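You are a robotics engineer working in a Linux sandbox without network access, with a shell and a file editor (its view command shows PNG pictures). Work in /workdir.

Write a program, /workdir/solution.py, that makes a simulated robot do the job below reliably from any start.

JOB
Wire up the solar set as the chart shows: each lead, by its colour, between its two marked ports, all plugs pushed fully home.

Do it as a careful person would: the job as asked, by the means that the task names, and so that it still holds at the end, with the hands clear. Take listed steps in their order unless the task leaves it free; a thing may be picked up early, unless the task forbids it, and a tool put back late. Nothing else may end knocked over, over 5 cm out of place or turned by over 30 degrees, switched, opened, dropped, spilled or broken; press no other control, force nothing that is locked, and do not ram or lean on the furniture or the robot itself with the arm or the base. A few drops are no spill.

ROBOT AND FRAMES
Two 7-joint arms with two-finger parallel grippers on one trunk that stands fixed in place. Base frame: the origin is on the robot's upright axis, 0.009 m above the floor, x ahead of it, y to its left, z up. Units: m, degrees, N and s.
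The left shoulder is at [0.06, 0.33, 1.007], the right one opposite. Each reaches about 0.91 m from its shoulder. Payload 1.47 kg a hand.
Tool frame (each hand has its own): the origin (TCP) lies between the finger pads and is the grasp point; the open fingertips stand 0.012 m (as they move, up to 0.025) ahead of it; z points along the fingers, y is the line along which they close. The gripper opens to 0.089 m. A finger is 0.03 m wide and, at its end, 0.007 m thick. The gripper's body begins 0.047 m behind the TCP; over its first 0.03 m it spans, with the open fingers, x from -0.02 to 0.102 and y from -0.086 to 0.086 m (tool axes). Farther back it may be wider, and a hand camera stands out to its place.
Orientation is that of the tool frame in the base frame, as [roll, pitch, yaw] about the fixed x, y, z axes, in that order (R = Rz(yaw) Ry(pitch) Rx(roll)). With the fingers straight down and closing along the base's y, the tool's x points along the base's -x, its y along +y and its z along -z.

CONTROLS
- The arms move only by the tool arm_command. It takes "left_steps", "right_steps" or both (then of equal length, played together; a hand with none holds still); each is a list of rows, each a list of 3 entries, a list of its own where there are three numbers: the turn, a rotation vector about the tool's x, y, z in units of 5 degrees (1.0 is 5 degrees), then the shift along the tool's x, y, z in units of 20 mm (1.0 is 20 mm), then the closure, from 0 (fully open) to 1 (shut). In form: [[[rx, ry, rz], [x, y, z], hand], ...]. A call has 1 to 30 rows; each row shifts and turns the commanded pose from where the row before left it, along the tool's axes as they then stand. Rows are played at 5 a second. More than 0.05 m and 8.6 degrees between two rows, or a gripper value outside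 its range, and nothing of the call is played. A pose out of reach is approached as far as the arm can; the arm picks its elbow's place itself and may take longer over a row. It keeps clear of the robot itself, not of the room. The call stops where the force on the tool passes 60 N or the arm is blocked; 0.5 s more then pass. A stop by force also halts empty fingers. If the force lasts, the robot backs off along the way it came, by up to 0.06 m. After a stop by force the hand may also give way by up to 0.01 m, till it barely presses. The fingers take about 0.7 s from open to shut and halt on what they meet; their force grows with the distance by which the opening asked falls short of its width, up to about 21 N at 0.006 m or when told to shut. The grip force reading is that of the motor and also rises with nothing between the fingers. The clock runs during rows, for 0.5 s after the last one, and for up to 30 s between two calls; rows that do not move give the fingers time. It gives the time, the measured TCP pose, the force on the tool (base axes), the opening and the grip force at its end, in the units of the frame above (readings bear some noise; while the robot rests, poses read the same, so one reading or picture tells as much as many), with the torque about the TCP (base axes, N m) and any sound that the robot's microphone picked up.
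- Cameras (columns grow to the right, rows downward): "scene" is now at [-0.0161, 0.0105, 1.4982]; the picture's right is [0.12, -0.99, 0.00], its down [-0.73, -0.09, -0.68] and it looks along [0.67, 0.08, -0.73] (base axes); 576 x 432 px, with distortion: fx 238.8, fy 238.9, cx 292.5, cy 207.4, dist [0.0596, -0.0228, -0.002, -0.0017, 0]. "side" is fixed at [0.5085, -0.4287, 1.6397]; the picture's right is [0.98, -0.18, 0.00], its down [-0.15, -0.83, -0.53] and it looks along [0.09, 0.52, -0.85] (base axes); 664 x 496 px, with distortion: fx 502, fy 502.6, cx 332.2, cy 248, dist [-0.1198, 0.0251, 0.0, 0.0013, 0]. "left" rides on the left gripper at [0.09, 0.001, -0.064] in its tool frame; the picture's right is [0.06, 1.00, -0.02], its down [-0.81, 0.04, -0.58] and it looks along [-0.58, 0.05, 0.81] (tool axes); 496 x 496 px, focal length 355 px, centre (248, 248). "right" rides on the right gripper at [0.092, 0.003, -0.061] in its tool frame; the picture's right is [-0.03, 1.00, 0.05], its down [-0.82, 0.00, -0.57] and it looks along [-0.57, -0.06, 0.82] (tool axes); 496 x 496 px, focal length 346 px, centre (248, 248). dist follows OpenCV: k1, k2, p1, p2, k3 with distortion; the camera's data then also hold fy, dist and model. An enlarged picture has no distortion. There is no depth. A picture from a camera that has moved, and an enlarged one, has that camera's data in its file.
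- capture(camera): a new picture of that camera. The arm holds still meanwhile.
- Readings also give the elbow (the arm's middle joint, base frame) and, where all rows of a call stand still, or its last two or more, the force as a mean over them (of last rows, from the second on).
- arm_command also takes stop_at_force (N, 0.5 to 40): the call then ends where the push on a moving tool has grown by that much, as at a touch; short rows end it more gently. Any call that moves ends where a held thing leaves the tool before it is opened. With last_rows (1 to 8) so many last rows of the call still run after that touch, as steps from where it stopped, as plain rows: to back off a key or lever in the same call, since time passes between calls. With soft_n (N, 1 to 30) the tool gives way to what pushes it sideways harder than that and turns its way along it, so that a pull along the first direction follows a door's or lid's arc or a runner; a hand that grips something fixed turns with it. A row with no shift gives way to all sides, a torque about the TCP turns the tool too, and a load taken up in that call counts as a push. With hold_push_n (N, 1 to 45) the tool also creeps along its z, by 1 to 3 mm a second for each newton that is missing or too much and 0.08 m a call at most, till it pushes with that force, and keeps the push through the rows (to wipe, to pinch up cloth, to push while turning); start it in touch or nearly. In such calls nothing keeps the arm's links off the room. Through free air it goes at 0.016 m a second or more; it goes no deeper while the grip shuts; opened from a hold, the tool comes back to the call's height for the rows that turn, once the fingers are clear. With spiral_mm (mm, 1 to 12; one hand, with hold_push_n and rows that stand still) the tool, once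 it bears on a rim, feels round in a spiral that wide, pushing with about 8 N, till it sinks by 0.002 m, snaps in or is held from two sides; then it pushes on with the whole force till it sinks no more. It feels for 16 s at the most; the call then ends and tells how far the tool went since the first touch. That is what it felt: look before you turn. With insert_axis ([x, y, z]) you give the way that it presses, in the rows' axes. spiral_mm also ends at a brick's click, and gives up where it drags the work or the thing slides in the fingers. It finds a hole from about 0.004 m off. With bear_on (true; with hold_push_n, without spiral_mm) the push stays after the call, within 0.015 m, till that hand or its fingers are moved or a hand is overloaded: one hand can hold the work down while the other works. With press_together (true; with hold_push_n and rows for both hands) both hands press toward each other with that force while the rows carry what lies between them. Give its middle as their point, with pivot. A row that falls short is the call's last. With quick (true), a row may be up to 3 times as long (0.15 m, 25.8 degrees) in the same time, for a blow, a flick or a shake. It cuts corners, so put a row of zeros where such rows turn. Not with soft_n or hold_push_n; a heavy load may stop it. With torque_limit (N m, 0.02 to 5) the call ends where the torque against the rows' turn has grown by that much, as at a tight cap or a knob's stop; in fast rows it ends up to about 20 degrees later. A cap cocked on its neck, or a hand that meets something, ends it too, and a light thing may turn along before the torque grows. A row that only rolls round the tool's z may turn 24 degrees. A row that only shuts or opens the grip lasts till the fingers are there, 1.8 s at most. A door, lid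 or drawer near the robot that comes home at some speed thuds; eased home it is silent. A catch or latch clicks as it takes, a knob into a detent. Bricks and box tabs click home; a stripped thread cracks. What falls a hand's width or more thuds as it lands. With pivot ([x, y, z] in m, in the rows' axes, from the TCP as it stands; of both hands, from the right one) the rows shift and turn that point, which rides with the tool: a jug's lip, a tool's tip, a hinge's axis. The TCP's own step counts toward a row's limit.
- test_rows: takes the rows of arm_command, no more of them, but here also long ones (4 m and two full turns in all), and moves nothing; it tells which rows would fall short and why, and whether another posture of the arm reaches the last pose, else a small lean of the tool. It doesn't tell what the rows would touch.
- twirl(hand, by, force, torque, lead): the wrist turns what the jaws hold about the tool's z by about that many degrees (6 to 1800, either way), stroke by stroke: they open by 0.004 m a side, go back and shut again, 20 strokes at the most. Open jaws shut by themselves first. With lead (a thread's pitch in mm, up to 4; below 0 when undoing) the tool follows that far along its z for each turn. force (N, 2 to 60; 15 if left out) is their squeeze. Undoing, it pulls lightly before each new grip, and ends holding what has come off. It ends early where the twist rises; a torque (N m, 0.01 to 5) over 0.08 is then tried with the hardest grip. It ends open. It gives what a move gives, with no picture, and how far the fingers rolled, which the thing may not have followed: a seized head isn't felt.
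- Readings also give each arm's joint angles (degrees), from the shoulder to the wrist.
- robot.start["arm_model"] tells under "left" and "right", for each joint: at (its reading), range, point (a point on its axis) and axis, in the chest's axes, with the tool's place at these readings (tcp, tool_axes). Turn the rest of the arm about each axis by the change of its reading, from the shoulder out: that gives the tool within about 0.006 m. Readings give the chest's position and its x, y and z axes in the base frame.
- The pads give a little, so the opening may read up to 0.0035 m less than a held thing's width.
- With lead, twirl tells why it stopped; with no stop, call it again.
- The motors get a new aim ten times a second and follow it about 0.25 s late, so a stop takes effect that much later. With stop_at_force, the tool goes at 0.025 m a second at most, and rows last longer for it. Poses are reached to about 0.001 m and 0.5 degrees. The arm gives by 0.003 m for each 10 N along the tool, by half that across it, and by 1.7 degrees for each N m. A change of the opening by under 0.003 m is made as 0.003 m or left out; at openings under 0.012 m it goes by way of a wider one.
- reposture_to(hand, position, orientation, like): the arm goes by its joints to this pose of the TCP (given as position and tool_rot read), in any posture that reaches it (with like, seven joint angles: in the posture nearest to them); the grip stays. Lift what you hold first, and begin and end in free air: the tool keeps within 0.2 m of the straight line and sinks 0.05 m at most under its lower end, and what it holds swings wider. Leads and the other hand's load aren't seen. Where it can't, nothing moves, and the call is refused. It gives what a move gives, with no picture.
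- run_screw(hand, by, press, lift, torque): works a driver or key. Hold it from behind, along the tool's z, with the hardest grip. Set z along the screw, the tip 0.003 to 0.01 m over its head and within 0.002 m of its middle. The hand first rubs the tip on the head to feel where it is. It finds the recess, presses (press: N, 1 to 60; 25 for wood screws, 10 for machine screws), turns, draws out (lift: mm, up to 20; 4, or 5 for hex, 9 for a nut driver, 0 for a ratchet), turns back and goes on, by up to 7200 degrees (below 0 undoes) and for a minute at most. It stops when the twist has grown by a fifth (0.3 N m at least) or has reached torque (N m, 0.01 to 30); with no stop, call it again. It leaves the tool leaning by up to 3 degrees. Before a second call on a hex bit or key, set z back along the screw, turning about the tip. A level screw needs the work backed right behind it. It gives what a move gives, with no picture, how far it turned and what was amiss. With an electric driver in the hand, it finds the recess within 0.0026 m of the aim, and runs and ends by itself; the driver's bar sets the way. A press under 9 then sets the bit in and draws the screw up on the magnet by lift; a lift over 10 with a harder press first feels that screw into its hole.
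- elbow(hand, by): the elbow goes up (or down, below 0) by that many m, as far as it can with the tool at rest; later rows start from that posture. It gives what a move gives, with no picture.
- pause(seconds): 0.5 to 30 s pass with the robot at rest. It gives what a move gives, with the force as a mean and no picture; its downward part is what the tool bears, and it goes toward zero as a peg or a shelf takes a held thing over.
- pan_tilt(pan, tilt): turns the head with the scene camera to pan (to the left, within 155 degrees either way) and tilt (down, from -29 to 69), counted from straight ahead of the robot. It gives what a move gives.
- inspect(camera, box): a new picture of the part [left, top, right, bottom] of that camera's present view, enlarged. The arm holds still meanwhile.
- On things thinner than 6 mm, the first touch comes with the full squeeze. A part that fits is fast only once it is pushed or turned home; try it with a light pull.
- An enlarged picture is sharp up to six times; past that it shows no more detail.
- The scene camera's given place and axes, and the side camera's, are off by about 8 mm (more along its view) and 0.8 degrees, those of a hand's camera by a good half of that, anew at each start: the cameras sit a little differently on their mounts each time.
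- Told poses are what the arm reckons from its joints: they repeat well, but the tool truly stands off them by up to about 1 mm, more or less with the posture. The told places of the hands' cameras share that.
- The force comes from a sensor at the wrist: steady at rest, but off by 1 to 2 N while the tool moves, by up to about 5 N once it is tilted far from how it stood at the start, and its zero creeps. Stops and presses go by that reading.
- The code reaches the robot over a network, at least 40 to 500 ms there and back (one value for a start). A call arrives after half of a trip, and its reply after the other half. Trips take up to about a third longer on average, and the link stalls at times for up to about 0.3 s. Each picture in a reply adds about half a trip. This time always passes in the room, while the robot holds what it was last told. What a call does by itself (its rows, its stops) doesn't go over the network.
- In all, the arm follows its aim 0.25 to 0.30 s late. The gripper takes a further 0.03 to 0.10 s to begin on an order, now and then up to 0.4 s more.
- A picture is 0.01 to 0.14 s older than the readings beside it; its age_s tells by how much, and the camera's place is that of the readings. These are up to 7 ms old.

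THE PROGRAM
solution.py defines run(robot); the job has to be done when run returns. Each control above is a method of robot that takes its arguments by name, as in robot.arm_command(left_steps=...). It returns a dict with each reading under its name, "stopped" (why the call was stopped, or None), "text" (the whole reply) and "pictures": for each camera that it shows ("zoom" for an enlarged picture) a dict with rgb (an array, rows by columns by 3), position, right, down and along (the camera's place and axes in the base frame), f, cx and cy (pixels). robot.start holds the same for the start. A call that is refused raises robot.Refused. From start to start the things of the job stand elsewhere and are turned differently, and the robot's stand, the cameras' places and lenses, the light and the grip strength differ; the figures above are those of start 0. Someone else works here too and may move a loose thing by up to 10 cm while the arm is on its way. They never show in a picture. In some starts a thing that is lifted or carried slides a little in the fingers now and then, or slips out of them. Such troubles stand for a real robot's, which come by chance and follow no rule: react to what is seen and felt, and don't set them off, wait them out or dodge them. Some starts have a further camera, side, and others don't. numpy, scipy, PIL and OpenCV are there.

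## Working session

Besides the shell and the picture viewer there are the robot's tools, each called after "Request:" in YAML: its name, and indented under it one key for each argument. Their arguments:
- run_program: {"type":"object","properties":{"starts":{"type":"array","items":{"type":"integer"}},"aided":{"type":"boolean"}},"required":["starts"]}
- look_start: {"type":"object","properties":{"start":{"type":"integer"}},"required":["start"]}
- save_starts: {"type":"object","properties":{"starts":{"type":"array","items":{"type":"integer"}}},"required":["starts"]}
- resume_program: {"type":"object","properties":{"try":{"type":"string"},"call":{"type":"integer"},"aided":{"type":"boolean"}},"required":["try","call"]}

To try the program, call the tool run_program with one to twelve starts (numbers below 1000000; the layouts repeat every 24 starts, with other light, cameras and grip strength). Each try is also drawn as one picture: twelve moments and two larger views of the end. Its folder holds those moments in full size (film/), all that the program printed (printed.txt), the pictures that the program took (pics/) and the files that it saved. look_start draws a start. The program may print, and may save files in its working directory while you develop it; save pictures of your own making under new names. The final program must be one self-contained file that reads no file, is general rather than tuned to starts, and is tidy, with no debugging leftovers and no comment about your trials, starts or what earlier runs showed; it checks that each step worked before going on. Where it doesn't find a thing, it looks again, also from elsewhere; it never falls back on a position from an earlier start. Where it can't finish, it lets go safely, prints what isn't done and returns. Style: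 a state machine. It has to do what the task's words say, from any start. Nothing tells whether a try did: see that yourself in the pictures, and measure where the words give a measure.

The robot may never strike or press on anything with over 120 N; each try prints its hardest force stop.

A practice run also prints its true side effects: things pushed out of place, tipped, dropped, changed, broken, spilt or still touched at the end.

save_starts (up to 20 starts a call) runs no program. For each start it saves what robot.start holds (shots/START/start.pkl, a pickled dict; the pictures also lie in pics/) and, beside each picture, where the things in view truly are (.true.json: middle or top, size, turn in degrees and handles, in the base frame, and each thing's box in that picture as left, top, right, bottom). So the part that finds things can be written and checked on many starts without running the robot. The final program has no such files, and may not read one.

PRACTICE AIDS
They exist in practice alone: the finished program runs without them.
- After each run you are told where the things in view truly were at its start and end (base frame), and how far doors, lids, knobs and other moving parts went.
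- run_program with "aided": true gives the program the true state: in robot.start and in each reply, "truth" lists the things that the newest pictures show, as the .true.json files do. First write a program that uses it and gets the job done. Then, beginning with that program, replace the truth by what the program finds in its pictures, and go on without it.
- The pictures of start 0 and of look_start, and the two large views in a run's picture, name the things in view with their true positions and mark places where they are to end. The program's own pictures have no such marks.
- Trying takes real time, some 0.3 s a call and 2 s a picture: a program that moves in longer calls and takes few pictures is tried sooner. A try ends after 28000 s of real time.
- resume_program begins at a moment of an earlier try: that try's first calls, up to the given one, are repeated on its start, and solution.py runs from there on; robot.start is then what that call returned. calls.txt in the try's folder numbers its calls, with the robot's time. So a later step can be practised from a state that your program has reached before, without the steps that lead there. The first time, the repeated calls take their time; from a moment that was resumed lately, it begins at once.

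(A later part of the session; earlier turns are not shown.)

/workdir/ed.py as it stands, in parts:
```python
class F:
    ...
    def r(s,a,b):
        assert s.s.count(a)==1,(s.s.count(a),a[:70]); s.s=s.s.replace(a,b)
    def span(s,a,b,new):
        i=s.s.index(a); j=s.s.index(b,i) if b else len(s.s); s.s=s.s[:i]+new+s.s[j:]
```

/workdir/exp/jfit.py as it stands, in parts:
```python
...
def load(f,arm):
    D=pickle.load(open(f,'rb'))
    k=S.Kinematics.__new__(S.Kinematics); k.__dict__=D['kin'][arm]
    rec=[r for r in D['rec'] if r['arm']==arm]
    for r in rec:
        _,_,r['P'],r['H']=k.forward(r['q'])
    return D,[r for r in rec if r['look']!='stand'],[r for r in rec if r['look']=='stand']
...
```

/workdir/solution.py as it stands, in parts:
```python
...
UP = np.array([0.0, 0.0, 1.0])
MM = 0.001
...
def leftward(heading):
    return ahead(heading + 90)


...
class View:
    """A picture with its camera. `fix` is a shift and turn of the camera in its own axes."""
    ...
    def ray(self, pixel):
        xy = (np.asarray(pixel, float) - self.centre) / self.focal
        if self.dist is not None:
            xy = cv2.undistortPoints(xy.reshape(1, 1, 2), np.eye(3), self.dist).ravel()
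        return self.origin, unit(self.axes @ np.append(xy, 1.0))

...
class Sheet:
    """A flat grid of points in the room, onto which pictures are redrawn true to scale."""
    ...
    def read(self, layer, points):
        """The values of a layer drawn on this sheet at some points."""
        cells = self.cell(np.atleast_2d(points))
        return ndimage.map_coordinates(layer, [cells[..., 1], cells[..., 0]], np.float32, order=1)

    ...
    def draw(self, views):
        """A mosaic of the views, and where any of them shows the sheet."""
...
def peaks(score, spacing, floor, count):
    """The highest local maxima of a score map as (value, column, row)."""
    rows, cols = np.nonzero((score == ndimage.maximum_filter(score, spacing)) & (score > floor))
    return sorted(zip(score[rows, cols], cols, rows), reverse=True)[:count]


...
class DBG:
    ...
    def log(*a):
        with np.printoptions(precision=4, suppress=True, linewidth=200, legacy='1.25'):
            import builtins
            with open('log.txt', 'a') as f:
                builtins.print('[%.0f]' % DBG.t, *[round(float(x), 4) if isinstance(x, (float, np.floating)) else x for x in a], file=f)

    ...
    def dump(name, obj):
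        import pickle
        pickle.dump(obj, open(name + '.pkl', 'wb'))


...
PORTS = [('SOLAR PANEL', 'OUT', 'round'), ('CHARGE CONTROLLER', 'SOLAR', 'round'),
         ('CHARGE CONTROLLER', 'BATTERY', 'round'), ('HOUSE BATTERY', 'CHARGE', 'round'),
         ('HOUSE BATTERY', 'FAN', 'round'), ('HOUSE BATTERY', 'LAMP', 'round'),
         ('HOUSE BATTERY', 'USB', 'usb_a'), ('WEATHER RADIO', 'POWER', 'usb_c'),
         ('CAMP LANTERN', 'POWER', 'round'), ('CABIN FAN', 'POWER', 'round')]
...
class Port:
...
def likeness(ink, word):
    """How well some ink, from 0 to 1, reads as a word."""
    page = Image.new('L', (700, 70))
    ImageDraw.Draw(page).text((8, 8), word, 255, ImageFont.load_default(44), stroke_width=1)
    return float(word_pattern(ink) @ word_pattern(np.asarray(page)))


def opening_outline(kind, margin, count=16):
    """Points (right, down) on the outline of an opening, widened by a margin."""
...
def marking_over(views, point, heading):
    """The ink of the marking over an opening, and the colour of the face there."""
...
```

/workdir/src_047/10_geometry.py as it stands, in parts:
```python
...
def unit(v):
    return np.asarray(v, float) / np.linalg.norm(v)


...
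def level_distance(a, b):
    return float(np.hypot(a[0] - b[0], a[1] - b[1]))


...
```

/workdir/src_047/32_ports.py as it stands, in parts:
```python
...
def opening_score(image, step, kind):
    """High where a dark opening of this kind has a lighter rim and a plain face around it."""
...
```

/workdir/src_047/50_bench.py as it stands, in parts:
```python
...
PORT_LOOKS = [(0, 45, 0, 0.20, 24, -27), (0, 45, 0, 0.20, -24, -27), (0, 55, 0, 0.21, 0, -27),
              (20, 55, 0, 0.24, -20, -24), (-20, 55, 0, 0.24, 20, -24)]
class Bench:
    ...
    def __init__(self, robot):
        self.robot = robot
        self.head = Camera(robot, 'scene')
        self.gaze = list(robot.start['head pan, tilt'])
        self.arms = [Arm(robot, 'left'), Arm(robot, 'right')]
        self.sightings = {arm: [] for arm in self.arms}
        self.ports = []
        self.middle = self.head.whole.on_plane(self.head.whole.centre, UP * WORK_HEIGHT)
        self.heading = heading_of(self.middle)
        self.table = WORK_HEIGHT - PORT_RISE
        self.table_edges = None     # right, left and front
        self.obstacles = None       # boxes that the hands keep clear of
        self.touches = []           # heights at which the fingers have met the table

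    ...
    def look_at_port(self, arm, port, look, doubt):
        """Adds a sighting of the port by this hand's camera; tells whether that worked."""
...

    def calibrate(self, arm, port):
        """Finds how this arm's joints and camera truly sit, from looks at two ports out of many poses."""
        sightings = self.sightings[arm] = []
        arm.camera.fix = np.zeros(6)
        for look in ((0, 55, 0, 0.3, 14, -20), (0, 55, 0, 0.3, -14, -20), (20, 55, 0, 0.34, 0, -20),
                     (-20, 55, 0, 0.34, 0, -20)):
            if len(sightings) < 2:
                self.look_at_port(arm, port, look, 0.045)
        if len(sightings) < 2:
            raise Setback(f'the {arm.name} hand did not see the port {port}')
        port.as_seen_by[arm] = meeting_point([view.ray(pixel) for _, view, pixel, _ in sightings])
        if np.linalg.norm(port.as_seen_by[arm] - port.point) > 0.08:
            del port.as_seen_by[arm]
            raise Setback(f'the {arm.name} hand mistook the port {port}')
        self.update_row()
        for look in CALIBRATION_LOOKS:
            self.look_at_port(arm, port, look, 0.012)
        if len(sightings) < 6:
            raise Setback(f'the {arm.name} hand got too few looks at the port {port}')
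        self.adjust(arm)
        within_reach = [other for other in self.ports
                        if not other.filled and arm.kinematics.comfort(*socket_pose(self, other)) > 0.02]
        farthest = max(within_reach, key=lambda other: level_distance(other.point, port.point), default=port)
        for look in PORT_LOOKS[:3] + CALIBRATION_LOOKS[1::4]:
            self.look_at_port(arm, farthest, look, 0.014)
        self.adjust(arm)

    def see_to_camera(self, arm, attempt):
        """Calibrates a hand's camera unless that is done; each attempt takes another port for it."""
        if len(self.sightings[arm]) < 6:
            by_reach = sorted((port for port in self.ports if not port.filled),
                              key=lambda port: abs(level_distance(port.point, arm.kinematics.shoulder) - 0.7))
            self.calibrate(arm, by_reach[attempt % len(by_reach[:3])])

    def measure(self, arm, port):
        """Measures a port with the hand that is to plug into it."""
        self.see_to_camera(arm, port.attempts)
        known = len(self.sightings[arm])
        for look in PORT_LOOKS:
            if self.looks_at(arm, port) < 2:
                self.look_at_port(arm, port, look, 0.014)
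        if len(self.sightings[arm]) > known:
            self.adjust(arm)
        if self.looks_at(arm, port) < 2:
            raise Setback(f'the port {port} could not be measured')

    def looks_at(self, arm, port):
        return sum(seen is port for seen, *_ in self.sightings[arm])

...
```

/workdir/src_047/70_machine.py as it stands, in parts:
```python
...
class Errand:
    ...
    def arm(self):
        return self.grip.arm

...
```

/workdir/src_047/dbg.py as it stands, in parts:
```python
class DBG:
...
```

```bash
cd /workdir && cat > exp/porttest.py <<'E'
import sys,pickle,numpy as np,cv2
sys.path.insert(0,'/workdir')
import solution as S, dev
from solution import *
D=pickle.load(open('/workdir/exp/portset.pkl','rb'))
def score(image,step,kind,off):
    light = cv2.GaussianBlur(np.log(image.mean(-1) + off), (0, 0), 0.25 * MM / step)
    def on_outline(layer, margin):
        return np.array([cv2.warpAffine(layer, np.float32([[1, 0, -x], [0, 1, -y]]), layer.shape[::-1],
                                        borderMode=cv2.BORDER_REPLICATE)
                         for x, y in opening_outline(kind, margin) / step])
    inside = np.maximum(np.sort(on_outline(light, -1.1 * MM), 0)[-4], light)
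    rim = np.maximum(np.maximum(on_outline(light, 0.1 * MM), on_outline(light, 0.45 * MM)), on_outline(light, 0.8 * MM))
    face = on_outline(light, 3.0 * MM)
    return np.sort(rim, 0)[2] - inside - 2 * face.std(0)
out=[]
for f,i,place,heading,t,early,rad in D:
    view=View(dev.load(f)); kind=PORTS[i][2]
    doubt=float(np.clip((rad-0.012)/1.3,0.005,0.045))
    if doubt<0.03: doubt=min(doubt,0.014)
    right=-leftward(heading)
    sheet = Sheet(place, right, -UP, 2 * doubt + 24 * MM, 3 * doubt + 16 * MM, 0.3 * MM)
    image, seen = sheet.draw([view])
    light = cv2.GaussianBlur(np.log(image.mean(-1) + 12), (0, 0), 1.5)
    detail = np.abs(light - cv2.GaussianBlur(light, (0, 0), 4))
    around = np.vstack([opening_outline(kind, margin * MM, 32) for margin in range(3, 9)]) @ [right, -UP]
    c=[]
    for value, col, row in peaks(score(image, sheet.step, kind,12) * seen, 41, 0.08, 6):
        point = sheet.point(col, row)
        dd=sheet.read(detail, point + around)
        marked = likeness(marking_over([view], point, heading)[0], PORTS[i][1]) - 0.5 if doubt>0.015 else 0
        c.append((value,dd.mean(),np.percentile(dd,85),marked,(point-place)@right*1000,(point-place)[2]*1000))
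    out.append((f,i,t,early,doubt,np.array(c).reshape(-1,6)))
pickle.dump(out,open('/workdir/exp/porttest.pkl','wb'))
np.set_printoptions(precision=3,suppress=True)
for o in out:
    if 'start114' in o[0] and o[2]<60: print(o[0][-14:],o[4]); print(o[5])
E
time python3 exp/porttest.py 2>&1 | tail -50
```

```text
s/037_zoom.png 0.045
[[  0.599   0.035   0.112  -0.456  39.9   -33.3  ]
 [  0.308   0.118   0.221  -0.433  28.8    -9.3  ]]
s/042_zoom.png 0.045
[[  0.595   0.031   0.103  -0.437  10.5   -34.5  ]
 [  0.464   0.127   0.241  -0.5    -0.3   -10.5  ]]
s/046_zoom.png 0.045
[[  0.81    0.028   0.082  -0.454   9.9   -33.   ]
 [  0.723   0.125   0.228  -0.35   -0.6    -9.9  ]]
s/051_zoom.png 0.045
[[  1.07    0.029   0.088   0.366  24.6   -32.1  ]
 [  0.786   0.117   0.219  -0.594  13.8    -9.3  ]]
s/055_zoom.png 0.045
[[  0.563   0.036   0.104  -0.468  39.9   -33.   ]
 [  0.407   0.117   0.218  -0.476  28.8    -9.3  ]]
s/060_zoom.png 0.045
[[  0.565   0.032   0.093  -0.444  10.8   -33.6  ]
 [  0.502   0.122   0.228  -0.5    -0.3    -9.9  ]]
s/064_zoom.png 0.045
[[  0.804   0.028   0.086  -0.437   9.9   -33.3  ]
 [  0.612   0.126   0.237  -0.343  -0.6    -9.9  ]]
s/069_zoom.png 0.045
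[[  1.008   0.028   0.08    0.363  24.3   -31.8  ]
 [  0.828   0.118   0.226  -0.576  13.8    -9.   ]]
s/073_zoom.png 0.045
[[  0.59    0.037   0.112  -0.511  40.2   -33.3  ]
 [  0.351   0.118   0.226  -0.437  29.1    -9.3  ]]
real	2m15.732s
user	2m6.027s
sys	0m7.122s
```

```bash
cd /workdir && grep -n "WORK_HEIGHT" src/* | head -5; cat src/30_row*; for r in runs/0[34]*_start{18,42,66,90,94,113,116}; do [ -f $r/log.txt ] && echo $r $(grep -m1 adjust $r/log.txt | cut -c1-220); done; cat > /tmp/a.py <<'E'
import pickle,numpy as np
import cv2
O=pickle.load(open('/workdir/exp/porttest.pkl','rb'))
im=np.full((700,1500,3),255,np.uint8)
for k,sel in enumerate((lambda o:o[4]>0.03,lambda o:0.007<o[4]<0.03,lambda o:o[4]<=0.007)):
  for o in O:
    if not sel(o): continue
    for j,c in enumerate(o[5]):
        true=np.hypot(c[4],c[5])<7 or ('start114' in o[0] and j==0 and c[5]<-25)
        cv2.circle(im,(int(k*500+c[0]*250),int(690-c[1]*4500)),2,(0,160,0) if true else (0,0,255),-1)
  cv2.line(im,(k*500,int(690-.015*4500)),(k*500+500,int(690-.055*4500)),(0,0,0))
  cv2.line(im,(k*500,0),(k*500,700),(0,0,0))
for y in (0.05,0.1): cv2.line(im,(0,int(690-y*4500)),(1500,int(690-y*4500)),(200,200,200))
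cv2.imwrite('/tmp/m.png',im)
E
python3 /tmp/a.py
```

```text
src/30_row.py:5:WORK_HEIGHT = 0.78      # first guess for aiming the cameras; every real height is measured
src/30_row.py:18:            point = view.on_plane(middle, UP * (WORK_HEIGHT + 0.015))
src/30_row.py:39:                guesses.append((misfit, at_height(middle, WORK_HEIGHT), heading))
src/50_bench.py:28:        self.middle = self.head.whole.on_plane(self.head.whole.centre, UP * WORK_HEIGHT)
src/50_bench.py:30:        self.table = WORK_HEIGHT - PORT_RISE


# ---------------------------------------------------------------- finding the devices

WORK_HEIGHT = 0.78      # first guess for aiming the cameras; every real height is measured


def colour_blobs(view, hues):
    """Middles, at working height, of the solid patches of a range of hues."""
    smooth = cv2.GaussianBlur(view.rgb.astype(np.float32), (0, 0), 1.0)
    bright = smooth[smooth.sum(-1) > np.percentile(smooth.sum(-1), 70)]
    hue, saturation = hue_and_saturation(smooth, np.median(bright, 0))
    mask = opened((hue > hues[0]) & (hue < hues[1]) & (saturation > hues[2]) & (smooth.max(-1) > 25), 2)
    _, _, stats, middles = cv2.connectedComponentsWithStats(mask.astype(np.uint8))
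    blobs = []
    for stat, middle in zip(stats[1:], middles[1:]):
        if view.ray(middle)[1][2] < -0.3:
            point = view.on_plane(middle, UP * (WORK_HEIGHT + 0.015))
            area = stat[cv2.CC_STAT_AREA] * ((point - view.origin) @ view.axes[:, 2] / view.focal[0]) ** 2
            if 0.0008 < area < 0.03:
                blobs.append((point, area))
    return blobs


def guess_rows(view):
    """Likely (middle, heading) of the row of devices, from the controller, radio and lantern."""
    blues, yellows, greens = (colour_blobs(view, hues) for hues in
                              ((185, 265, 0.45), (20, 72, 0.5), (100, 185, 0.3)))
    guesses = []
    for partners, others, gap, other_gap in ((yellows, greens, 0.375, 0.475), (greens, yellows, 0.475, 0.375)):
        for (blue, blue_area), (partner, area) in itertools.product(blues, partners):
            heading = heading_of(blue - partner) - 90
            middle = blue - leftward(heading) * 0.21 - ahead(heading) * 0.02
            third = blue - leftward(heading) * other_gap
            misfit = (abs(level_distance(blue, partner) - gap) / 0.03
                      + min([level_distance(other, third) / 0.03 for other, _ in others] + [3])
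                      + abs(np.log(blue_area / 0.012)) + abs(np.log(area / 0.006)))
            if misfit < 8 and abs(wrap(heading - heading_of(middle))) < 50:
                guesses.append((misfit, at_height(middle, WORK_HEIGHT), heading))
    return [guess[1:] for guess in sorted(guesses, key=lambda guess: guess[0])][:2]
runs/032_start66 [46] adjust right [-0.2 1.3 4.7 -1.8 2.5 3.4] miss 0.15 0.27 OUT [ 0.7627 -0.2167 0.7863]
runs/043_start90 [49] adjust right [ 0.2 1.3 -1.3 9.2 5.7 6.7] miss 0.10 0.24 OUT [ 0.7634 -0.2162 0.7863]
runs/046_start94 [60] adjust right [ 0.1 2.1 -4.5 2.7 -2.3 1.2 -0. 0.7 -0.1 1.4 -1.3 -0.6 0.1] miss 0.13 0.24 OUT [ 0.7864 -0.1387 0.7722]
runs/047_start113 [49] adjust right [ 8.1 1.6 7.4 -4.6 6.1 -1.6 0. 1. -0.5 0.3 0.4 1. -0.2] miss 0.09 0.16 POWER [ 0.7093 -0.1 0.7841]
runs/047_start116 [45] adjust right [ 0.4 -4.6 -2.2 2.8 4.3 -1.6 0. -0.3 0.5 -0.2 0. 0.1 -0.2] miss 0.08 0.15 POWER [ 0.756 -0.2117 0.7806]
```

View /tmp/m.png

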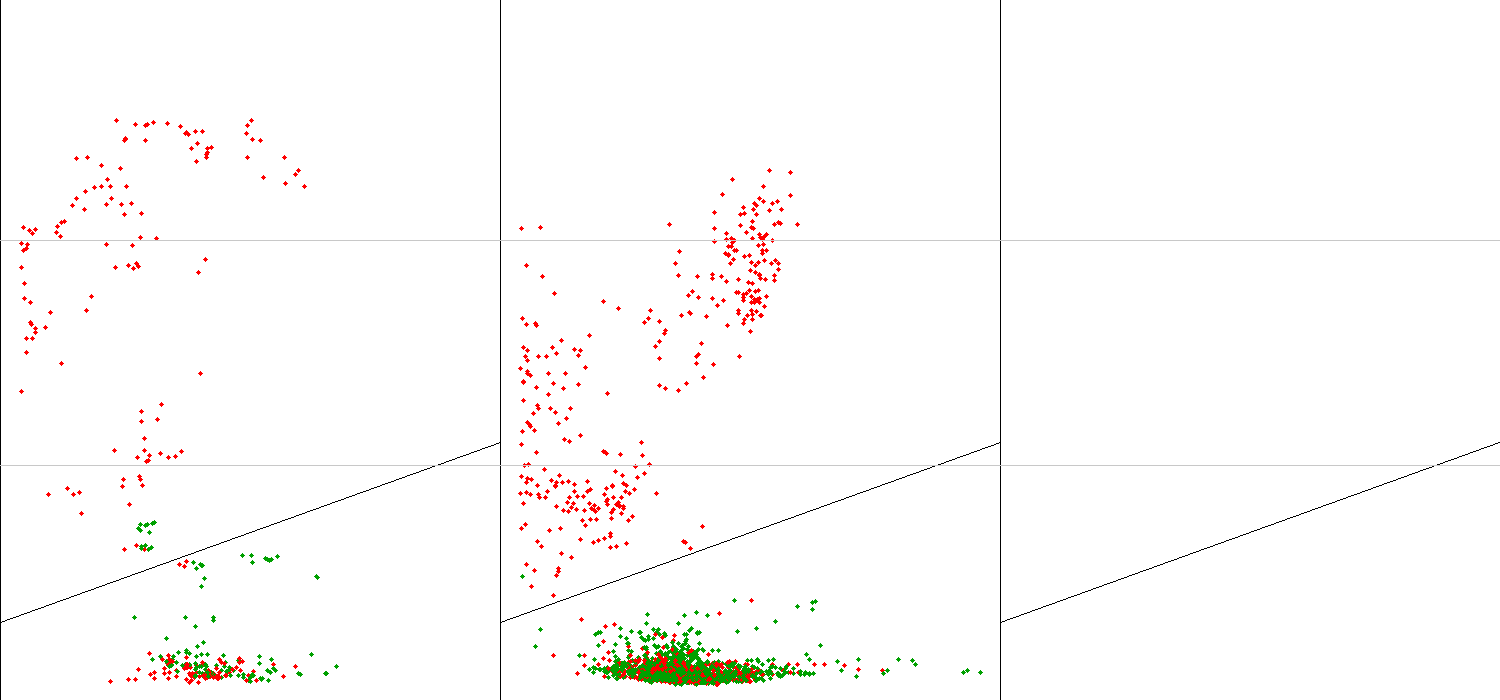

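```bash
cd /workdir && cat > /tmp/e.py <<'E'
from ed import F
with F('32') as f:
    f.span('def sight_port(view, port, guess, heading, doubt):','''    value, point = max(found, key=lambda item: item[0], default=(0, None))
''','''def port_candidates(view, port, guess, heading, doubt):
    """What may be the port, as (score, point), in the upright plane through a guess."""
    right = -leftward(heading)
    sheet = Sheet(guess, right, -UP, 2 * doubt + 24 * MM, 3 * doubt + 16 * MM, 0.3 * MM)
    image, seen = sheet.draw([view])
    light = cv2.GaussianBlur(np.log(image.mean(-1) + 12), (0, 0), 1.5)
    detail = np.abs(light - cv2.GaussianBlur(light, (0, 0), 4))
    around = np.vstack([opening_outline(port.kind, margin * MM, 32) for margin in range(3, 9)]) @ [right, -UP]
    found = []
    for value, col, row in peaks(opening_score(image, sheet.step, port.kind) * seen, 41, 0.08, 6):
        point = sheet.point(col, row)
        clutter = sheet.read(detail, point + around).mean()   # tells a letter O from an opening
        DBG.cands.append((port.label, value, clutter, *((point - guess) @ np.array([right, UP]).T)))  # DBG
        if clutter < 0.015 + 0.02 * value:
            marked = likeness(marking_over([view], point, heading)[0], port.label) - 0.5 if doubt > VAGUE else 0
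            found.append((min(value, 0.5) + 2 * marked - 5 * clutter, point))
    return found


def sight_port(view, port, guess, heading, doubt):
    """The pixel of the port's middle in a close view, sought within `doubt` of a guess, or None."""
    right, sight = -leftward(heading), unit(guess - view.origin)
    found = [candidate for farther in ((0, -doubt, doubt) if doubt > VAGUE else (0,))
             for candidate in port_candidates(view, port, guess + sight * farther, heading, doubt)]
''')
    f.r('''ARM_DOUBT = np.array([4 * MM, 4 * MM, 7 * MM] + [0.008] * 3 + [0.002] * 7)
''','''ARM_DOUBT = np.array([4 * MM, 4 * MM, 7 * MM] + [0.008] * 3 + [0.002] * 7)
VAGUE = 0.015       # a port that may be farther than this from where it is sought is also told by its marking
''')
E
cat ed.py; python3 /tmp/e.py 2>&1 | tail -3 || true; PYTHONPATH=/workdir python3 /tmp/e.py; grep -n "def sight_port" -A14 src/32_ports.py
```

```text
class F:
    def __init__(s,n):
        import glob; s.p=glob.glob('/workdir/src/%s*.py'%n)[0]; s.s=open(s.p).read()
    def __enter__(s): return s
    def __exit__(s,*a):
        if a[0] is None: open(s.p,'w').write(s.s)
    def r(s,a,b):
        assert s.s.count(a)==1,(s.s.count(a),a[:70]); s.s=s.s.replace(a,b)
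    def span(s,a,b,new):
        i=s.s.index(a); j=s.s.index(b,i) if b else len(s.s); s.s=s.s[:i]+new+s.s[j:]
203:def sight_port(view, port, guess, heading, doubt):
204-    """The pixel of the port's middle in a close view, sought within `doubt` of a guess, or None."""
205-    right, sight = -leftward(heading), unit(guess - view.origin)
206-    found = [candidate for farther in ((0, -doubt, doubt) if doubt > VAGUE else (0,))
207-             for candidate in port_candidates(view, port, guess + sight * farther, heading, doubt)]
208-    value, point = max(found, key=lambda item: item[0], default=(0, None))
209-    if value < 0.05:
210-        return None
211-    close = Sheet(point, right, -UP, *(2 * np.array(OPENINGS[port.kind]) + 6 * MM), 0.08 * MM)
212-    image, seen = close.draw([view])
213-    if not seen.all():
214-        return None
215-    slopes = np.gradient(cv2.GaussianBlur(image.mean(-1), (0, 0), 2))
216-    symmetry = -sum(fftconvolve(slope, slope) for slope in slopes)
217-    row, col = np.unravel_index(symmetry.argmax(), symmetry.shape)
```

```bash
cd /workdir && grep -n "^def port_candidates\|^VAGUE\|^def sight_port" src/32_ports.py
```

```text
14:VAGUE = 0.015       # a port that may be farther than this from where it is sought is also told by its marking
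15:VAGUE = 0.015       # a port that may be farther than this from where it is sought is also told by its marking
165:def port_candidates(view, port, guess, heading, doubt):
184:def port_candidates(view, port, guess, heading, doubt):
203:def sight_port(view, port, guess, heading, doubt):
```

```bash
cd /workdir && cp src_047/32_ports.py src/32_ports.py && cat >> /tmp/e.py <<'E'
with F('50') as f:
    f.r('''        self.sightings = {arm: [] for arm in self.arms}
''','''        self.sightings = {arm: [] for arm in self.arms}
        self.calibrations = {arm: itertools.count() for arm in self.arms}
''')
    f.r('''    def calibrate(self, arm, port):''','''    def calibrate(self, arm, port, doubt):''')
    f.r('''                self.look_at_port(arm, port, look, 0.045)''','''                self.look_at_port(arm, port, look, doubt)''')
    f.r('''port.as_seen_by[arm] - port.point) > 0.08:''','''port.as_seen_by[arm] - port.point) > 2 * doubt:''')
    f.span('''    def see_to_camera(self, arm, attempt):''','''        known = len(self.sightings[arm])''','''    def see_to_camera(self, arm):
        """Calibrates a hand's camera unless that is done; each attempt takes another port and seeks it more widely."""
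        if len(self.sightings[arm]) < 6:
            attempt = next(self.calibrations[arm])
            by_reach = sorted((port for port in self.ports if not port.filled),
                              key=lambda port: abs(level_distance(port.point, arm.kinematics.shoulder) - 0.7))
            self.calibrate(arm, by_reach[attempt % len(by_reach[:4])], 0.06 if attempt else 0.045)

    def measure(self, arm, port):
        """Measures a port with the hand that is to plug into it."""
        self.see_to_camera(arm)
''')
    f.r('''        for look in PORT_LOOKS:
            if self.looks_at(arm, port) < 2:
                self.look_at_port(arm, port, look, 0.014)''','''        for look, doubt in zip(PORT_LOOKS, (0.014, 0.014, 0.014, 0.03, 0.03)):
            if self.looks_at(arm, port) < 2:
                self.look_at_port(arm, port, look, doubt)''')
E
python3 /tmp/e.py 2>&1 | tail -3; grep -n "see_to_camera" src/*; sed -n 268,530p src/70_machine.py
```

```text
src/50_bench.py:314:    def see_to_camera(self, arm):
src/50_bench.py:324:        self.see_to_camera(arm)
src/70_machine.py:334:        bench.see_to_camera(arm, errand.port.attempts)
        """Ways to move other leads off a plug."""
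        bench, chance, errands = self.bench, functools.partial(self.chance, port), []
        for colour in other_colours(port.colour):
            line = self.cords[colour] if len(self.open_ports(colour)) < 2 else self.view.cord(colour)
            if len(line) < 20 or hindrance(line, [plug]) < 1:
                continue
            options = [(cord_grip(bench, self.view, colour, line, i), i) for i in range(10, len(line) - 10, 2)
                       if level_distance(line[i], plug.middle) < 0.07]
            for grip, i in sorted((option for option in options if option[0]), key=lambda option: option[0].cost)[:5]:
                cost, *drag = best_clearing(bench, line, i, plug, self.other_plugs(colour, port.colour), chance)
                grip.cost += 5 + cost + 2 * self.failures_at(port, grip.arm, line[i], colour) + self.order_cost(port)
                if cost < np.inf:
                    errands.append(Errand(port, grip, None, line[i], colour, drag))
        return errands

    def edge_errands(self, port, plug, cord, in_peril):
        """Ways to draw a loose lead in from the table's front edge, over which it would slide at the next nudge."""
        bench, errands = self.bench, []
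        margins, half = bench.front_margin(cord), len(cord) // 2 + 1
        if self.partner(port).filled or len(cord) < 30 or margins[:half].min() > BRINK or port.attempts > 5:
            return []
        urgency = 8 if in_peril else 4 if np.sum(margins < BRINK) * CORD_STEP > 0.08 else 1 - self.order_cost(port)
        shift = ahead(bench.heading) * (0.045 if bench.table_margin(plug.middle) > -0.02 else 0.1)
        for i in (i for i in range(10, half) if 0.01 < margins[i] < 0.02):
            grip = cord_grip(bench, self.view, port.colour, cord, i)
            if grip:
                grip.cost += (2 * hindrance(cord[i - 10:i + 10] + shift, self.other_plugs(port.colour))
                              + 4 * self.failures_at(port, grip.arm, cord[i], port.colour) - urgency)
                errands.append(Errand(port, grip, None, cord[i], port.colour, (shift, 0.0)))
        return errands

    def hauling_errands(self, port, plug, cord):
        """Ways to fetch the loose end of a lead that hangs down from the table."""
        bench, partner, errands = self.bench, self.partner(port), []
        if not partner.filled or plug.score or bench.table_margin(plug.middle) > 0:
            return []
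        hanging = (level_distance(port.point, partner.point) + SPARE_LENGTH
                   - CORD_STEP * np.sum(bench.table_margin(cord) > 0))
        for arm in bench.arms:
            cost, way = hauling_way(bench, self.view, arm, port, partner.point, cord)
            if len(way) > 4:
                cost += self.failures_at(port, arm, way[0][0], port.colour) + self.chance(port) - 18 * hanging
                errands.append(Errand(port, Grip(arm, *way[0], 0.05, cost), None, way[0][0], port.colour, haul=way))
        return errands

    # ------------------------------------------------------------ handling a lead

    def lower_onto(self, grip, onward, highest):
        """Brings the open fingers down until they touch, `highest` over the table at most; gives that height."""
        bench, arm, way = self.bench, grip.arm, [(grip.position, grip.axes)] + onward
        if not bench.fly(arm, grip.position + UP * 0.05, grip.axes, grip.opening, way):
            raise Setback(f'the {arm.name} arm cannot follow the way')
        if arm.move(grip.position + UP * 0.016, stop_at_force=5):
            arm.settle(arm.aim, 0.7 * MM)
            arm.move(arm.aim - UP * 0.022, stride=1.2 * MM, stop_at_force=3)
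        touch = (arm.position + arm.axes @ HEEL)[2]
        DBG.log('touch', (touch - self.bench.table) * 1000, touch, arm.force, bool(arm.stopped))  # DBG
        if not arm.stopped or touch - bench.table > highest:
            raise Setback('the fingers did not come down on the table')
        rise = max(bench.table + CORD_WIDTH - touch, 0.5 * MM) + MM if grip.raised else 0.0
        arm.move(at_height(arm.aim, arm.position[2] + HEEL_GAP + rise))
        return touch

    def drag_lead(self):
        """Takes hold of a lead and moves it, so that a plug comes to lie in the open."""
        bench, errand, arm, colour = self.bench, self.errand, self.errand.arm, self.errand.dragged
        bench.see_to_camera(arm, errand.port.attempts)
        hold = errand.hold
        axes = tool_axes(heading_of(errand.grip.axes[:, 0]), 35)
        if errand.plug:
            view, plug = self.look_at_plug(axes)
            holds = [(plug.point(along * MM), plug.heading, max(plug.width, 0.011)) for along in (-4, 4, 10)]
        else:
            view = bench.look_down(arm, colour, hold, axes)
            cord = view.cord(colour)
            holds = [(cord[i], heading_of(cord[i - 2] - cord[i + 2]), CORD_WIDTH) for i in range(2, len(cord) - 2)
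                     if level_distance(cord[i], hold) < 0.014]
            DBG.near(self, view, [])  # DBG
        grips = [(drag_grip(bench, view, [arm], colour, *hold), *hold) for hold in holds]
        grips = [option for option in grips if option[0]]
        if not grips:
            raise Setback(f'the {colour} lead cannot be taken where it was seen')
        grip, point, heading, _ = min(grips, key=lambda option: option[0].cost + 10 * level_distance(option[1], hold))
        errand.grip = grip
        shift, turn = errand.drag
        skew = wrap(2 * (heading_of(grip.axes[:, 0]) - heading)) / 2
        for share in (1, 0.5, 0):       # of the turn, as far as the arm reaches
            swing = Rotation.from_euler('z', share * np.clip(turn - skew, -55, 55), degrees=True).as_matrix()
            goal = point + shift + swing @ (grip.position - point) + UP * (3 * MM + CORD_WIDTH * grip.raised)
            axes = swing @ grip.axes
            if arm.kinematics.comfort(goal, axes) > 5 * MM:
                break
        while bench.clearance(goal, axes, grip.opening) < 8 * MM:
            goal -= ahead(bench.heading) * 5 * MM
        lift = UP * 0.014
        way = [(grip.position + lift, grip.axes), ((grip.position + goal) / 2 + lift, grip.axes), (goal + lift, axes)]
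        DBG.log('drag', colour, bool(errand.plug), grip.raised, bench.in_row_measures(point), bench.in_row_measures(point + shift), 'turn %.0f skew %.0f tilt %.0f crowd %.0f' % (turn, skew, np.degrees(np.arccos(-grip.axes[2, 2])), grip.crowd))  # DBG
        self.lower_onto(grip, way, 9 * MM)
        arm.set_opening(0)
        DBG.log('drag width', arm.width, arm.force)  # DBG
        if arm.width < 0.8 * MM:
            raise Setback(f'the fingers missed the {colour} lead')
        arm.move(arm.aim + UP * 3 * MM)
        if not arm.follow(way, stop_at_force=7):
            self.slacken(arm)
            raise Setback(f'the {colour} lead did not come along')
        near_plug = any(level_distance(plug.middle, point) < 0.07 for plug in self.loose[colour])
        if abs(turn) > 30 and near_plug and errand.port.attempts > 1 and self.partner(errand.port).filled:
            self.overbend(arm, np.sign(turn))
        arm.move(goal, axes, stop_at_force=3)
        return self.leave_lead

    def overbend(self, arm, side):
        """Turns a held plug well past the way it is to lie, and back, so that its cord keeps some of the bend."""
        bench, pivot, poses = self.bench, arm.aim + arm.aim_axes @ HEEL, [(arm.aim, arm.aim_axes)]
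        for angle in range(15, 91, 15):
            swing = Rotation.from_euler('z', side * angle, degrees=True).as_matrix()
            pose = pivot + swing @ (arm.aim - pivot), swing @ arm.aim_axes
            if not (bench.clearance(*pose, 0.02) > 0.01 and bench.wrist_passes(arm, [pose])
                    and arm.can_follow(poses + [pose])):
                break
            poses.append(pose)
        DBG.log('overbend', len(poses) * 15 - 15)  # DBG
        arm.follow(poses, stop_at_force=7)
        arm.move(*poses[0], stop_at_force=10)

    def haul_lead(self):
        """Stands the open fingers astride a cord and moves them along the table, so that its hanging end comes up."""
        errand, arm = self.errand, self.errand.arm
        self.lower_onto(errand.grip, errand.haul, 3 * MM)
        lift = UP * (arm.aim[2] - errand.grip.position[2] + 0.7 * MM)
        if not arm.follow([(position + lift, axes) for position, axes in errand.haul], 0.02, stop_at_force=6):
            self.slacken(arm)
            raise Setback(f'the {errand.port.colour} lead did not come along')
        return self.leave_lead

    def leave_lead(self):
        errand = self.errand
        self.let_go(errand.arm, errand.grip.opening)
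        self.crowded.clear()
        self.failures = [failure for failure in self.failures if failure.dragged or failure.port is not errand.port]
        self.failures.append(errand)    # should the lead spring back to this place, another way is better
        return self.survey

    def look_at_plug(self, axes):
        """A close view of the errand's plug, and the plug as it lies now."""
        arm, plug = self.errand.arm, self.errand.plug
        aside = tool_axes(heading_of(plug.middle - arm.kinematics.shoulder), 15)
        for pose in ((axes, 0.23), (aside, 0.32)):
            view = self.bench.look_down(arm, plug.colour, plug.middle, *pose)
            near = [found for found in view.plugs(plug.colour) if level_distance(found.middle, plug.middle) < 0.03]
            DBG.near(self, view, near)  # DBG
            if near:
                return view, near[0]
        raise Setback(f'the {plug.colour} plug is no longer where it was seen')

    def let_go(self, arm, opening):
        """Opens the fingers, wider once they are over the cords, and draws them up, yielding to a cord that clings."""
        bench = self.bench
        arm.set_opening(opening)
        start, axes = arm.aim, arm.aim_axes
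        for attempt in range(8):
            low = start + (UP - axes[:, 2] * (3 if attempt else 1)) * 0.015
            if bench.clearance(low, axes, opening) < min(bench.clearance(start, axes, opening), 3 * MM):
                low = start + UP * 0.025
            high = at_height(low - ahead(bench.heading) * 0.01 * (not attempt), max(low[2], bench.table + 0.14))
            if arm.move(low, axes, stop_at_force=8 + 2 * attempt):
                if not attempt and bench.clearance(low, axes, 0.06) > 5 * MM:
                    arm.set_opening(0.06)
                if arm.move(high, stop_at_force=8 + 2 * attempt):
                    return
            self.slacken(arm)
            arm.set_opening(0.02 if arm.width > 0.03 else 0.035)
            start = at_height(arm.aim, start[2])

    def slacken(self, arm):
        """Goes a little way with the pull of a taut cord, or else toward the devices, where the cords are fast."""
        goal = arm.aim + unit(at_height(arm.force, 0) + 2 * ahead(self.bench.heading)) * 0.025
        if self.bench.clearance(goal, arm.aim_axes, 0.035) > 5 * MM:
            arm.move(goal, stop_at_force=15)

    # ------------------------------------------------------------ plugging in

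    def measure_port(self):
        arm, port, partner = self.errand.arm, self.errand.port, self.partner(self.errand.port)
        if port.missed_by.count(arm) > 1:
            self.bench.sightings[arm].clear()
        self.bench.measure(arm, port)
        if partner.kind != port.kind and not partner.filled:    # the plug may turn out to be the one for that port
            with contextlib.suppress(Setback):
                self.bench.measure(arm, partner)
        return self.take_plug

    def carrying_way(self, grip, port):
        """From a grip up, out from the devices and over the other plugs to a stand before the port."""
        stand = socket_pose(self.bench, port, 0.04, 0.02)
        start = grip.position - ahead(heading_of(grip.axes[:, 0])) * DRAW_BACK * grip.crossed
        lifted = at_height(start, stand[0][2])
        clear = lifted - ahead(self.bench.heading) * max(0.085 - self.bench.out_of(lifted), 0)
        return [(start + UP * HEEL_GAP, grip.axes), (lifted, grip.axes), (clear, grip.axes), stand]

    def take_plug(self):
        bench, errand, arm = self.bench, self.errand, self.errand.arm
        view, plug = self.look_at_plug(errand.grip.axes)
        errand.plug = plug
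        grip = plug_grip(bench, view, arm, plug, errand.port)
        if not grip or grip.crowd > CROWDED:
            DBG.log('crowd', grip and grip.crowd)  # DBG
            if grip:
                self.crowded.add(errand.port)
                errand.port.attempts -= 1
                DBG.log('SETBACK no room')  # DBG
                return self.survey
            self.failures.append(errand)
            raise Setback(f'the {arm.name} hand cannot get at the {plug.colour} plug')
        errand.grip = grip
        way = self.carrying_way(grip, errand.port)
        table = self.lower_onto(grip, way + [socket_pose(bench, errand.port, -0.015)],
                                (2.2 if len(bench.touches) > 1 else 4.5) * MM)
        error = self.seat_in_fingers(table)
        if grip.crossed:
            self.draw_back()
            if not (errand.port.springy or self.view.sheet.read(self.view.hanging, plug.middle)[0] > 0.5):
                errand.port.springy = True
                arm.set_opening(grip.opening)       # a plug that lay on a cord sinks level
                error = self.seat_in_fingers(table)
                errand.port.springy = False
        DBG.log('width', arm.width, plug.width, plug.length, plug.score, arm.force, grip.cost, grip.crowd, grip.crossed)  # DBG
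        DBG.inhand(self, 'shut')  # DBG
        self.check_hold(error)
        bench.touches.append(table)
        bench.update_row()
        return self.carry_plug

    def draw_back(self):
        """Slides the plug between the fingers back from under another lead, or off it."""
        grip, arm = self.errand.grip, self.errand.arm
        goal = arm.aim - ahead(heading_of(grip.axes[:, 0])) * DRAW_BACK
        arm.move(arm.aim + UP * 1.5 * MM)
        if not arm.move(goal + UP * 1.5 * MM, stop_at_force=8):
            raise Setback(f'the {self.errand.port.colour} plug is caught')
        arm.move(goal)

    def seat_in_fingers(self, table):
        """Grips the plug on the table, anew if need be; gives how much too far it sticks out of the fingers.

        If it wedges askew, the hand turns to it; where there is no room for that, a finger nudges it round."""
        errand, arm, opening = self.errand, self.errand.arm, self.errand.grip.opening
        error = self.shut_on_plug(table)
        for _ in range(3):
            if abs(error) < 2 * MM and not errand.askew:
                break
            heading, skew = heading_of(arm.aim_axes[:, 0]), errand.skew * errand.askew
            heel = arm.aim + arm.aim_axes @ HEEL + ahead(heading) * error
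            for turn, nudge in ((skew, 0), (0, -1.3 * MM * skew), (0, 0)):
                axes = tool_axes(heading + turn, TILT)
                pose = heel + leftward(heading) * nudge - axes @ HEEL, axes
                if self.bench.clearance(*pose, opening) > 3 * MM and arm.kinematics.comfort(*pose) > 0:
                    break
            arm.set_opening(opening)
            arm.move(*pose, stride=2 * MM, twist=3.0, stop_at_force=10)
            error = self.shut_on_plug(table)
        return error
```

```bash
cd /workdir && sed -i 's/bench.see_to_camera(arm, errand.port.attempts)/bench.see_to_camera(arm)/' src/70_machine.py && sh build.sh && cat > exp/porttest2.py <<'E'
import sys,pickle,numpy as np,cv2,time
sys.path.insert(0,'/workdir')
import solution as S, dev
from solution import *
D=pickle.load(open('/workdir/exp/portset.pkl','rb'))
rng=np.random.default_rng(0); n=bad=none=0; t0=time.time()
for f,i,place,heading,t,early,rad in D:
    if rad<0.055: continue
    view=View(dev.load(f)); port=Port(*PORTS[i],place)
    o,d=view.ray(view.size/2)
    if 'start114' in f:
        if t<45:
          px=sight_port(view,port,place,heading,0.045); print(f[-20:],px,[(k,[round(float(c[0]),2) for c in port_candidates(view,port,place+d*k,heading,.045)]) for k in (-.045,0,.045)],np.round(DBG.cands[-6][1:],3))
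        continue
    for err in (-0.07,0,0.07):
        guess=o+d*(np.linalg.norm(place-o)+err)
        px=sight_port(view,port,guess,heading,0.045); n+=1
        if px is None: none+=1; print('none',f[14:],PORTS[i],err); continue
        miss=np.linalg.norm(np.cross(place-o,view.ray(px)[1]))
        if miss>0.022: bad+=1; print('bad',f[14:],PORTS[i],err,miss)
print(n,none,bad,(time.time()-t0)/n)
E
python3 exp/porttest2.py 2>&1 | tail -40
```

```text
none 045_start84/pics/094_zoom.png ('SOLAR PANEL', 'OUT', 'round') 0.07
none 046_start78/pics/016_zoom.png ('WEATHER RADIO', 'POWER', 'usb_c') 0.07
none 046_start78/pics/021_zoom.png ('WEATHER RADIO', 'POWER', 'usb_c') 0.07
14/pics/037_zoom.png [347.86320572 332.56971002] [(-0.045, [1.33]), (0, []), (0.045, [])] [ 0.12   0.157  0.033 -0.011]
14/pics/042_zoom.png [302.65400907 334.23001913] [(-0.045, [1.37]), (0, []), (0.045, [])] [ 0.922  0.015  0.009 -0.029]
14/pics/046_zoom.png [276.08518469 342.86249342] [(-0.045, [1.36]), (0, [-0.55]), (0.045, [])] [ 0.22   0.167 -0.001 -0.011]
14/pics/051_zoom.png [324.06636699 331.30578606] [(-0.045, [1.32]), (0, [1.09]), (0.045, [])] [ 1.133  0.018  0.021 -0.028]
408 3 0 0.7324765476525998
```

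```bash
cd /workdir && python3 tale.py 047 2>&1 | cut -c1-900; for s in 116 101 82 112 97; do echo == $s; cat runs/047_start$s/printed.txt | cut -c1-200; done
```

```text
101: 0dsol.P 1drad.bla 2Tusb rim 3Trad 4Tlam 5Tlan 6dfan2.blu 7Tfan 8Tbat 9Tcha 10Tout 11dfan2.blu 12Tfan2 13dsol.yel 14Tsol PRESS PRESS PRESS!home 16Trad {heard: pop}!along 17Trad
103: 0Tfan2 1dsol.P 2Tout 3Tsol 4dcha.P 5Tcha 6Trad rim 7Tusb 8Tlan 9Tlam 10Tfan 11Tbat!room 12dbat.red 13Tbat {m}
104: 0dusb.bla 1dbat.red 2Tout 3dbat.red 4Tcha {m} 5Tusb 6Tbat 7Trad!room 8drad.P 9Trad 10Tlam 11Tlan!room 12dlan.P 13Tlan 14Tfan2 15Tfan 16Tsol
108: 0dusb.bla 1drad.bla 2Trad 3Tusb 4Tcha!room 5dcha.red 6Tcha {m} 7Tbat 8Tout 9Tsol!room 10dsol.P^ 11Tsol 12Tlan 13Tlam 14Tfan2 15Tfan {m}
112: 0drad.bla 1dout.yel 2Tout 3Tsol 4Tcha 5Tbat!along 6Tbat!room 7Trad 8Tbat!room 9dbat.red!along 10Tusb!room 11dusb.P 12Tusb 13Tlam 14Tlan 15Tbat!room 16Tfan2!down 17dbat.red!along 18Tfan 19dfan2.P!along 20dfan2.blu!down 21dfan2.blu {heard: pop} 22Tbat!room 23Tfan2!room 24dbat.red 25Tbat rim3 PRESS PRESS PRESS!home 26Tbat 27Tfan2!room 28dfan2.blu!along PRESS 30Trad!width 31Trad 32Tfan2!room 33dfan2.P 34Tfan2
113: 0dlan.gre 1dusb.bla 2Tusb 3Trad rim2 4dsol.yel 5Tlam {m}!into 6Tlan 7Tlam 8Tfan2 9Tfan 10Tcha 11Tbat 12Tout 13Tsol
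114: !measure_row CABIN FAN POWER!measure_row CAMP LANTERN POWER!measure_row WEATHER RADIO POWER!measure_row HOUSE BATTERY USB!measure_row SOLAR PANEL OUT!measure_row CHARGE CONTROLLER SOLAR!measure_row CHARGE CONTROLLER BATTERY!measure_row HOUSE BATTERY CHARGE!no port could be measured 
116: 0Tlam 1drad.bla 2dbat.red 3dusb.P 4dfan.blu 5Trad 6Tusb 7Tlan 8Tfan2 9Tfan 10Tcha 11Tbat 12Tout 13Tsol rim PRESS PRESS {m} PRESS!home 14Tsol rim PRESS {m} PRESS PRESS PRESS {m}
82: 0drad.bla 1dlam.gre 2dbat.red 3drad.P 4Tcha 5Tbat 6Tout 7Tsol 8Tusb!room 9Trad 10Tusb!room 11dusb.P^ 12Tusb!room 13dusb.P^ 14Tusb!gone 15Tusb!room 16dusb.bla 17dlam.gre 18Tusb rim5!into 19Tusb rim3!into 20Tusb rim5!into 21Tusb rim3!into 22dusb.P 23Tusb rim5!into 24Tusb rim3!into 25Tlan 26Tusb rim2 27Tlam 28Tfan2 29Tfan!sit 30Tfan PRESS PRESS PRESS
85: 0dcha.red 1dusb.bla 2Tusb 3Tout 4Trad!room 5Tsol!room 6Tcha 7Trad!room 8Tbat 9Tsol 10Trad!room 11drad.bla 12Trad 13Tlam 14Tlan 15Tfan2 16Tfan {m}
86: 0Tsol 1dfan.blu 2dusb.P 3drad.bla 4Hout!along 5dout.yel!along 6dout.yel!along 7dout.yel 8Trad 9Tusb 10Tcha 11Tbat 12Tlan 13Tout 14dlam.P^ 15Tlam 16Tfan 17dfan2.P 18Tfan2
97: 0dlam.P 1dfan2.blu 2dbat.red 3Trad rim5!into 4Tusb!room 5Trad 6Tusb!room 7dusb.P 8Tusb 9Tlam 10Tlan 11Tfan2 12Tfan 13Tout 14Tsol!room 15dsol.P^ 16Tcha 17Tbat 18Tsol rim3 PRESS
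== 116
== 101
== 82
solution.py:2128: RuntimeWarning: invalid value encountered in arccos
  DBG.log('drag', colour, bool(errand.plug), grip.raised, bench.in_row_measures(point), bench.in_row_measures(point + shift), 'turn %.0f skew %.0f tilt %.0f crowd %.0f' % (turn, skew, np.degrees(np.ar
== 112
== 97
```

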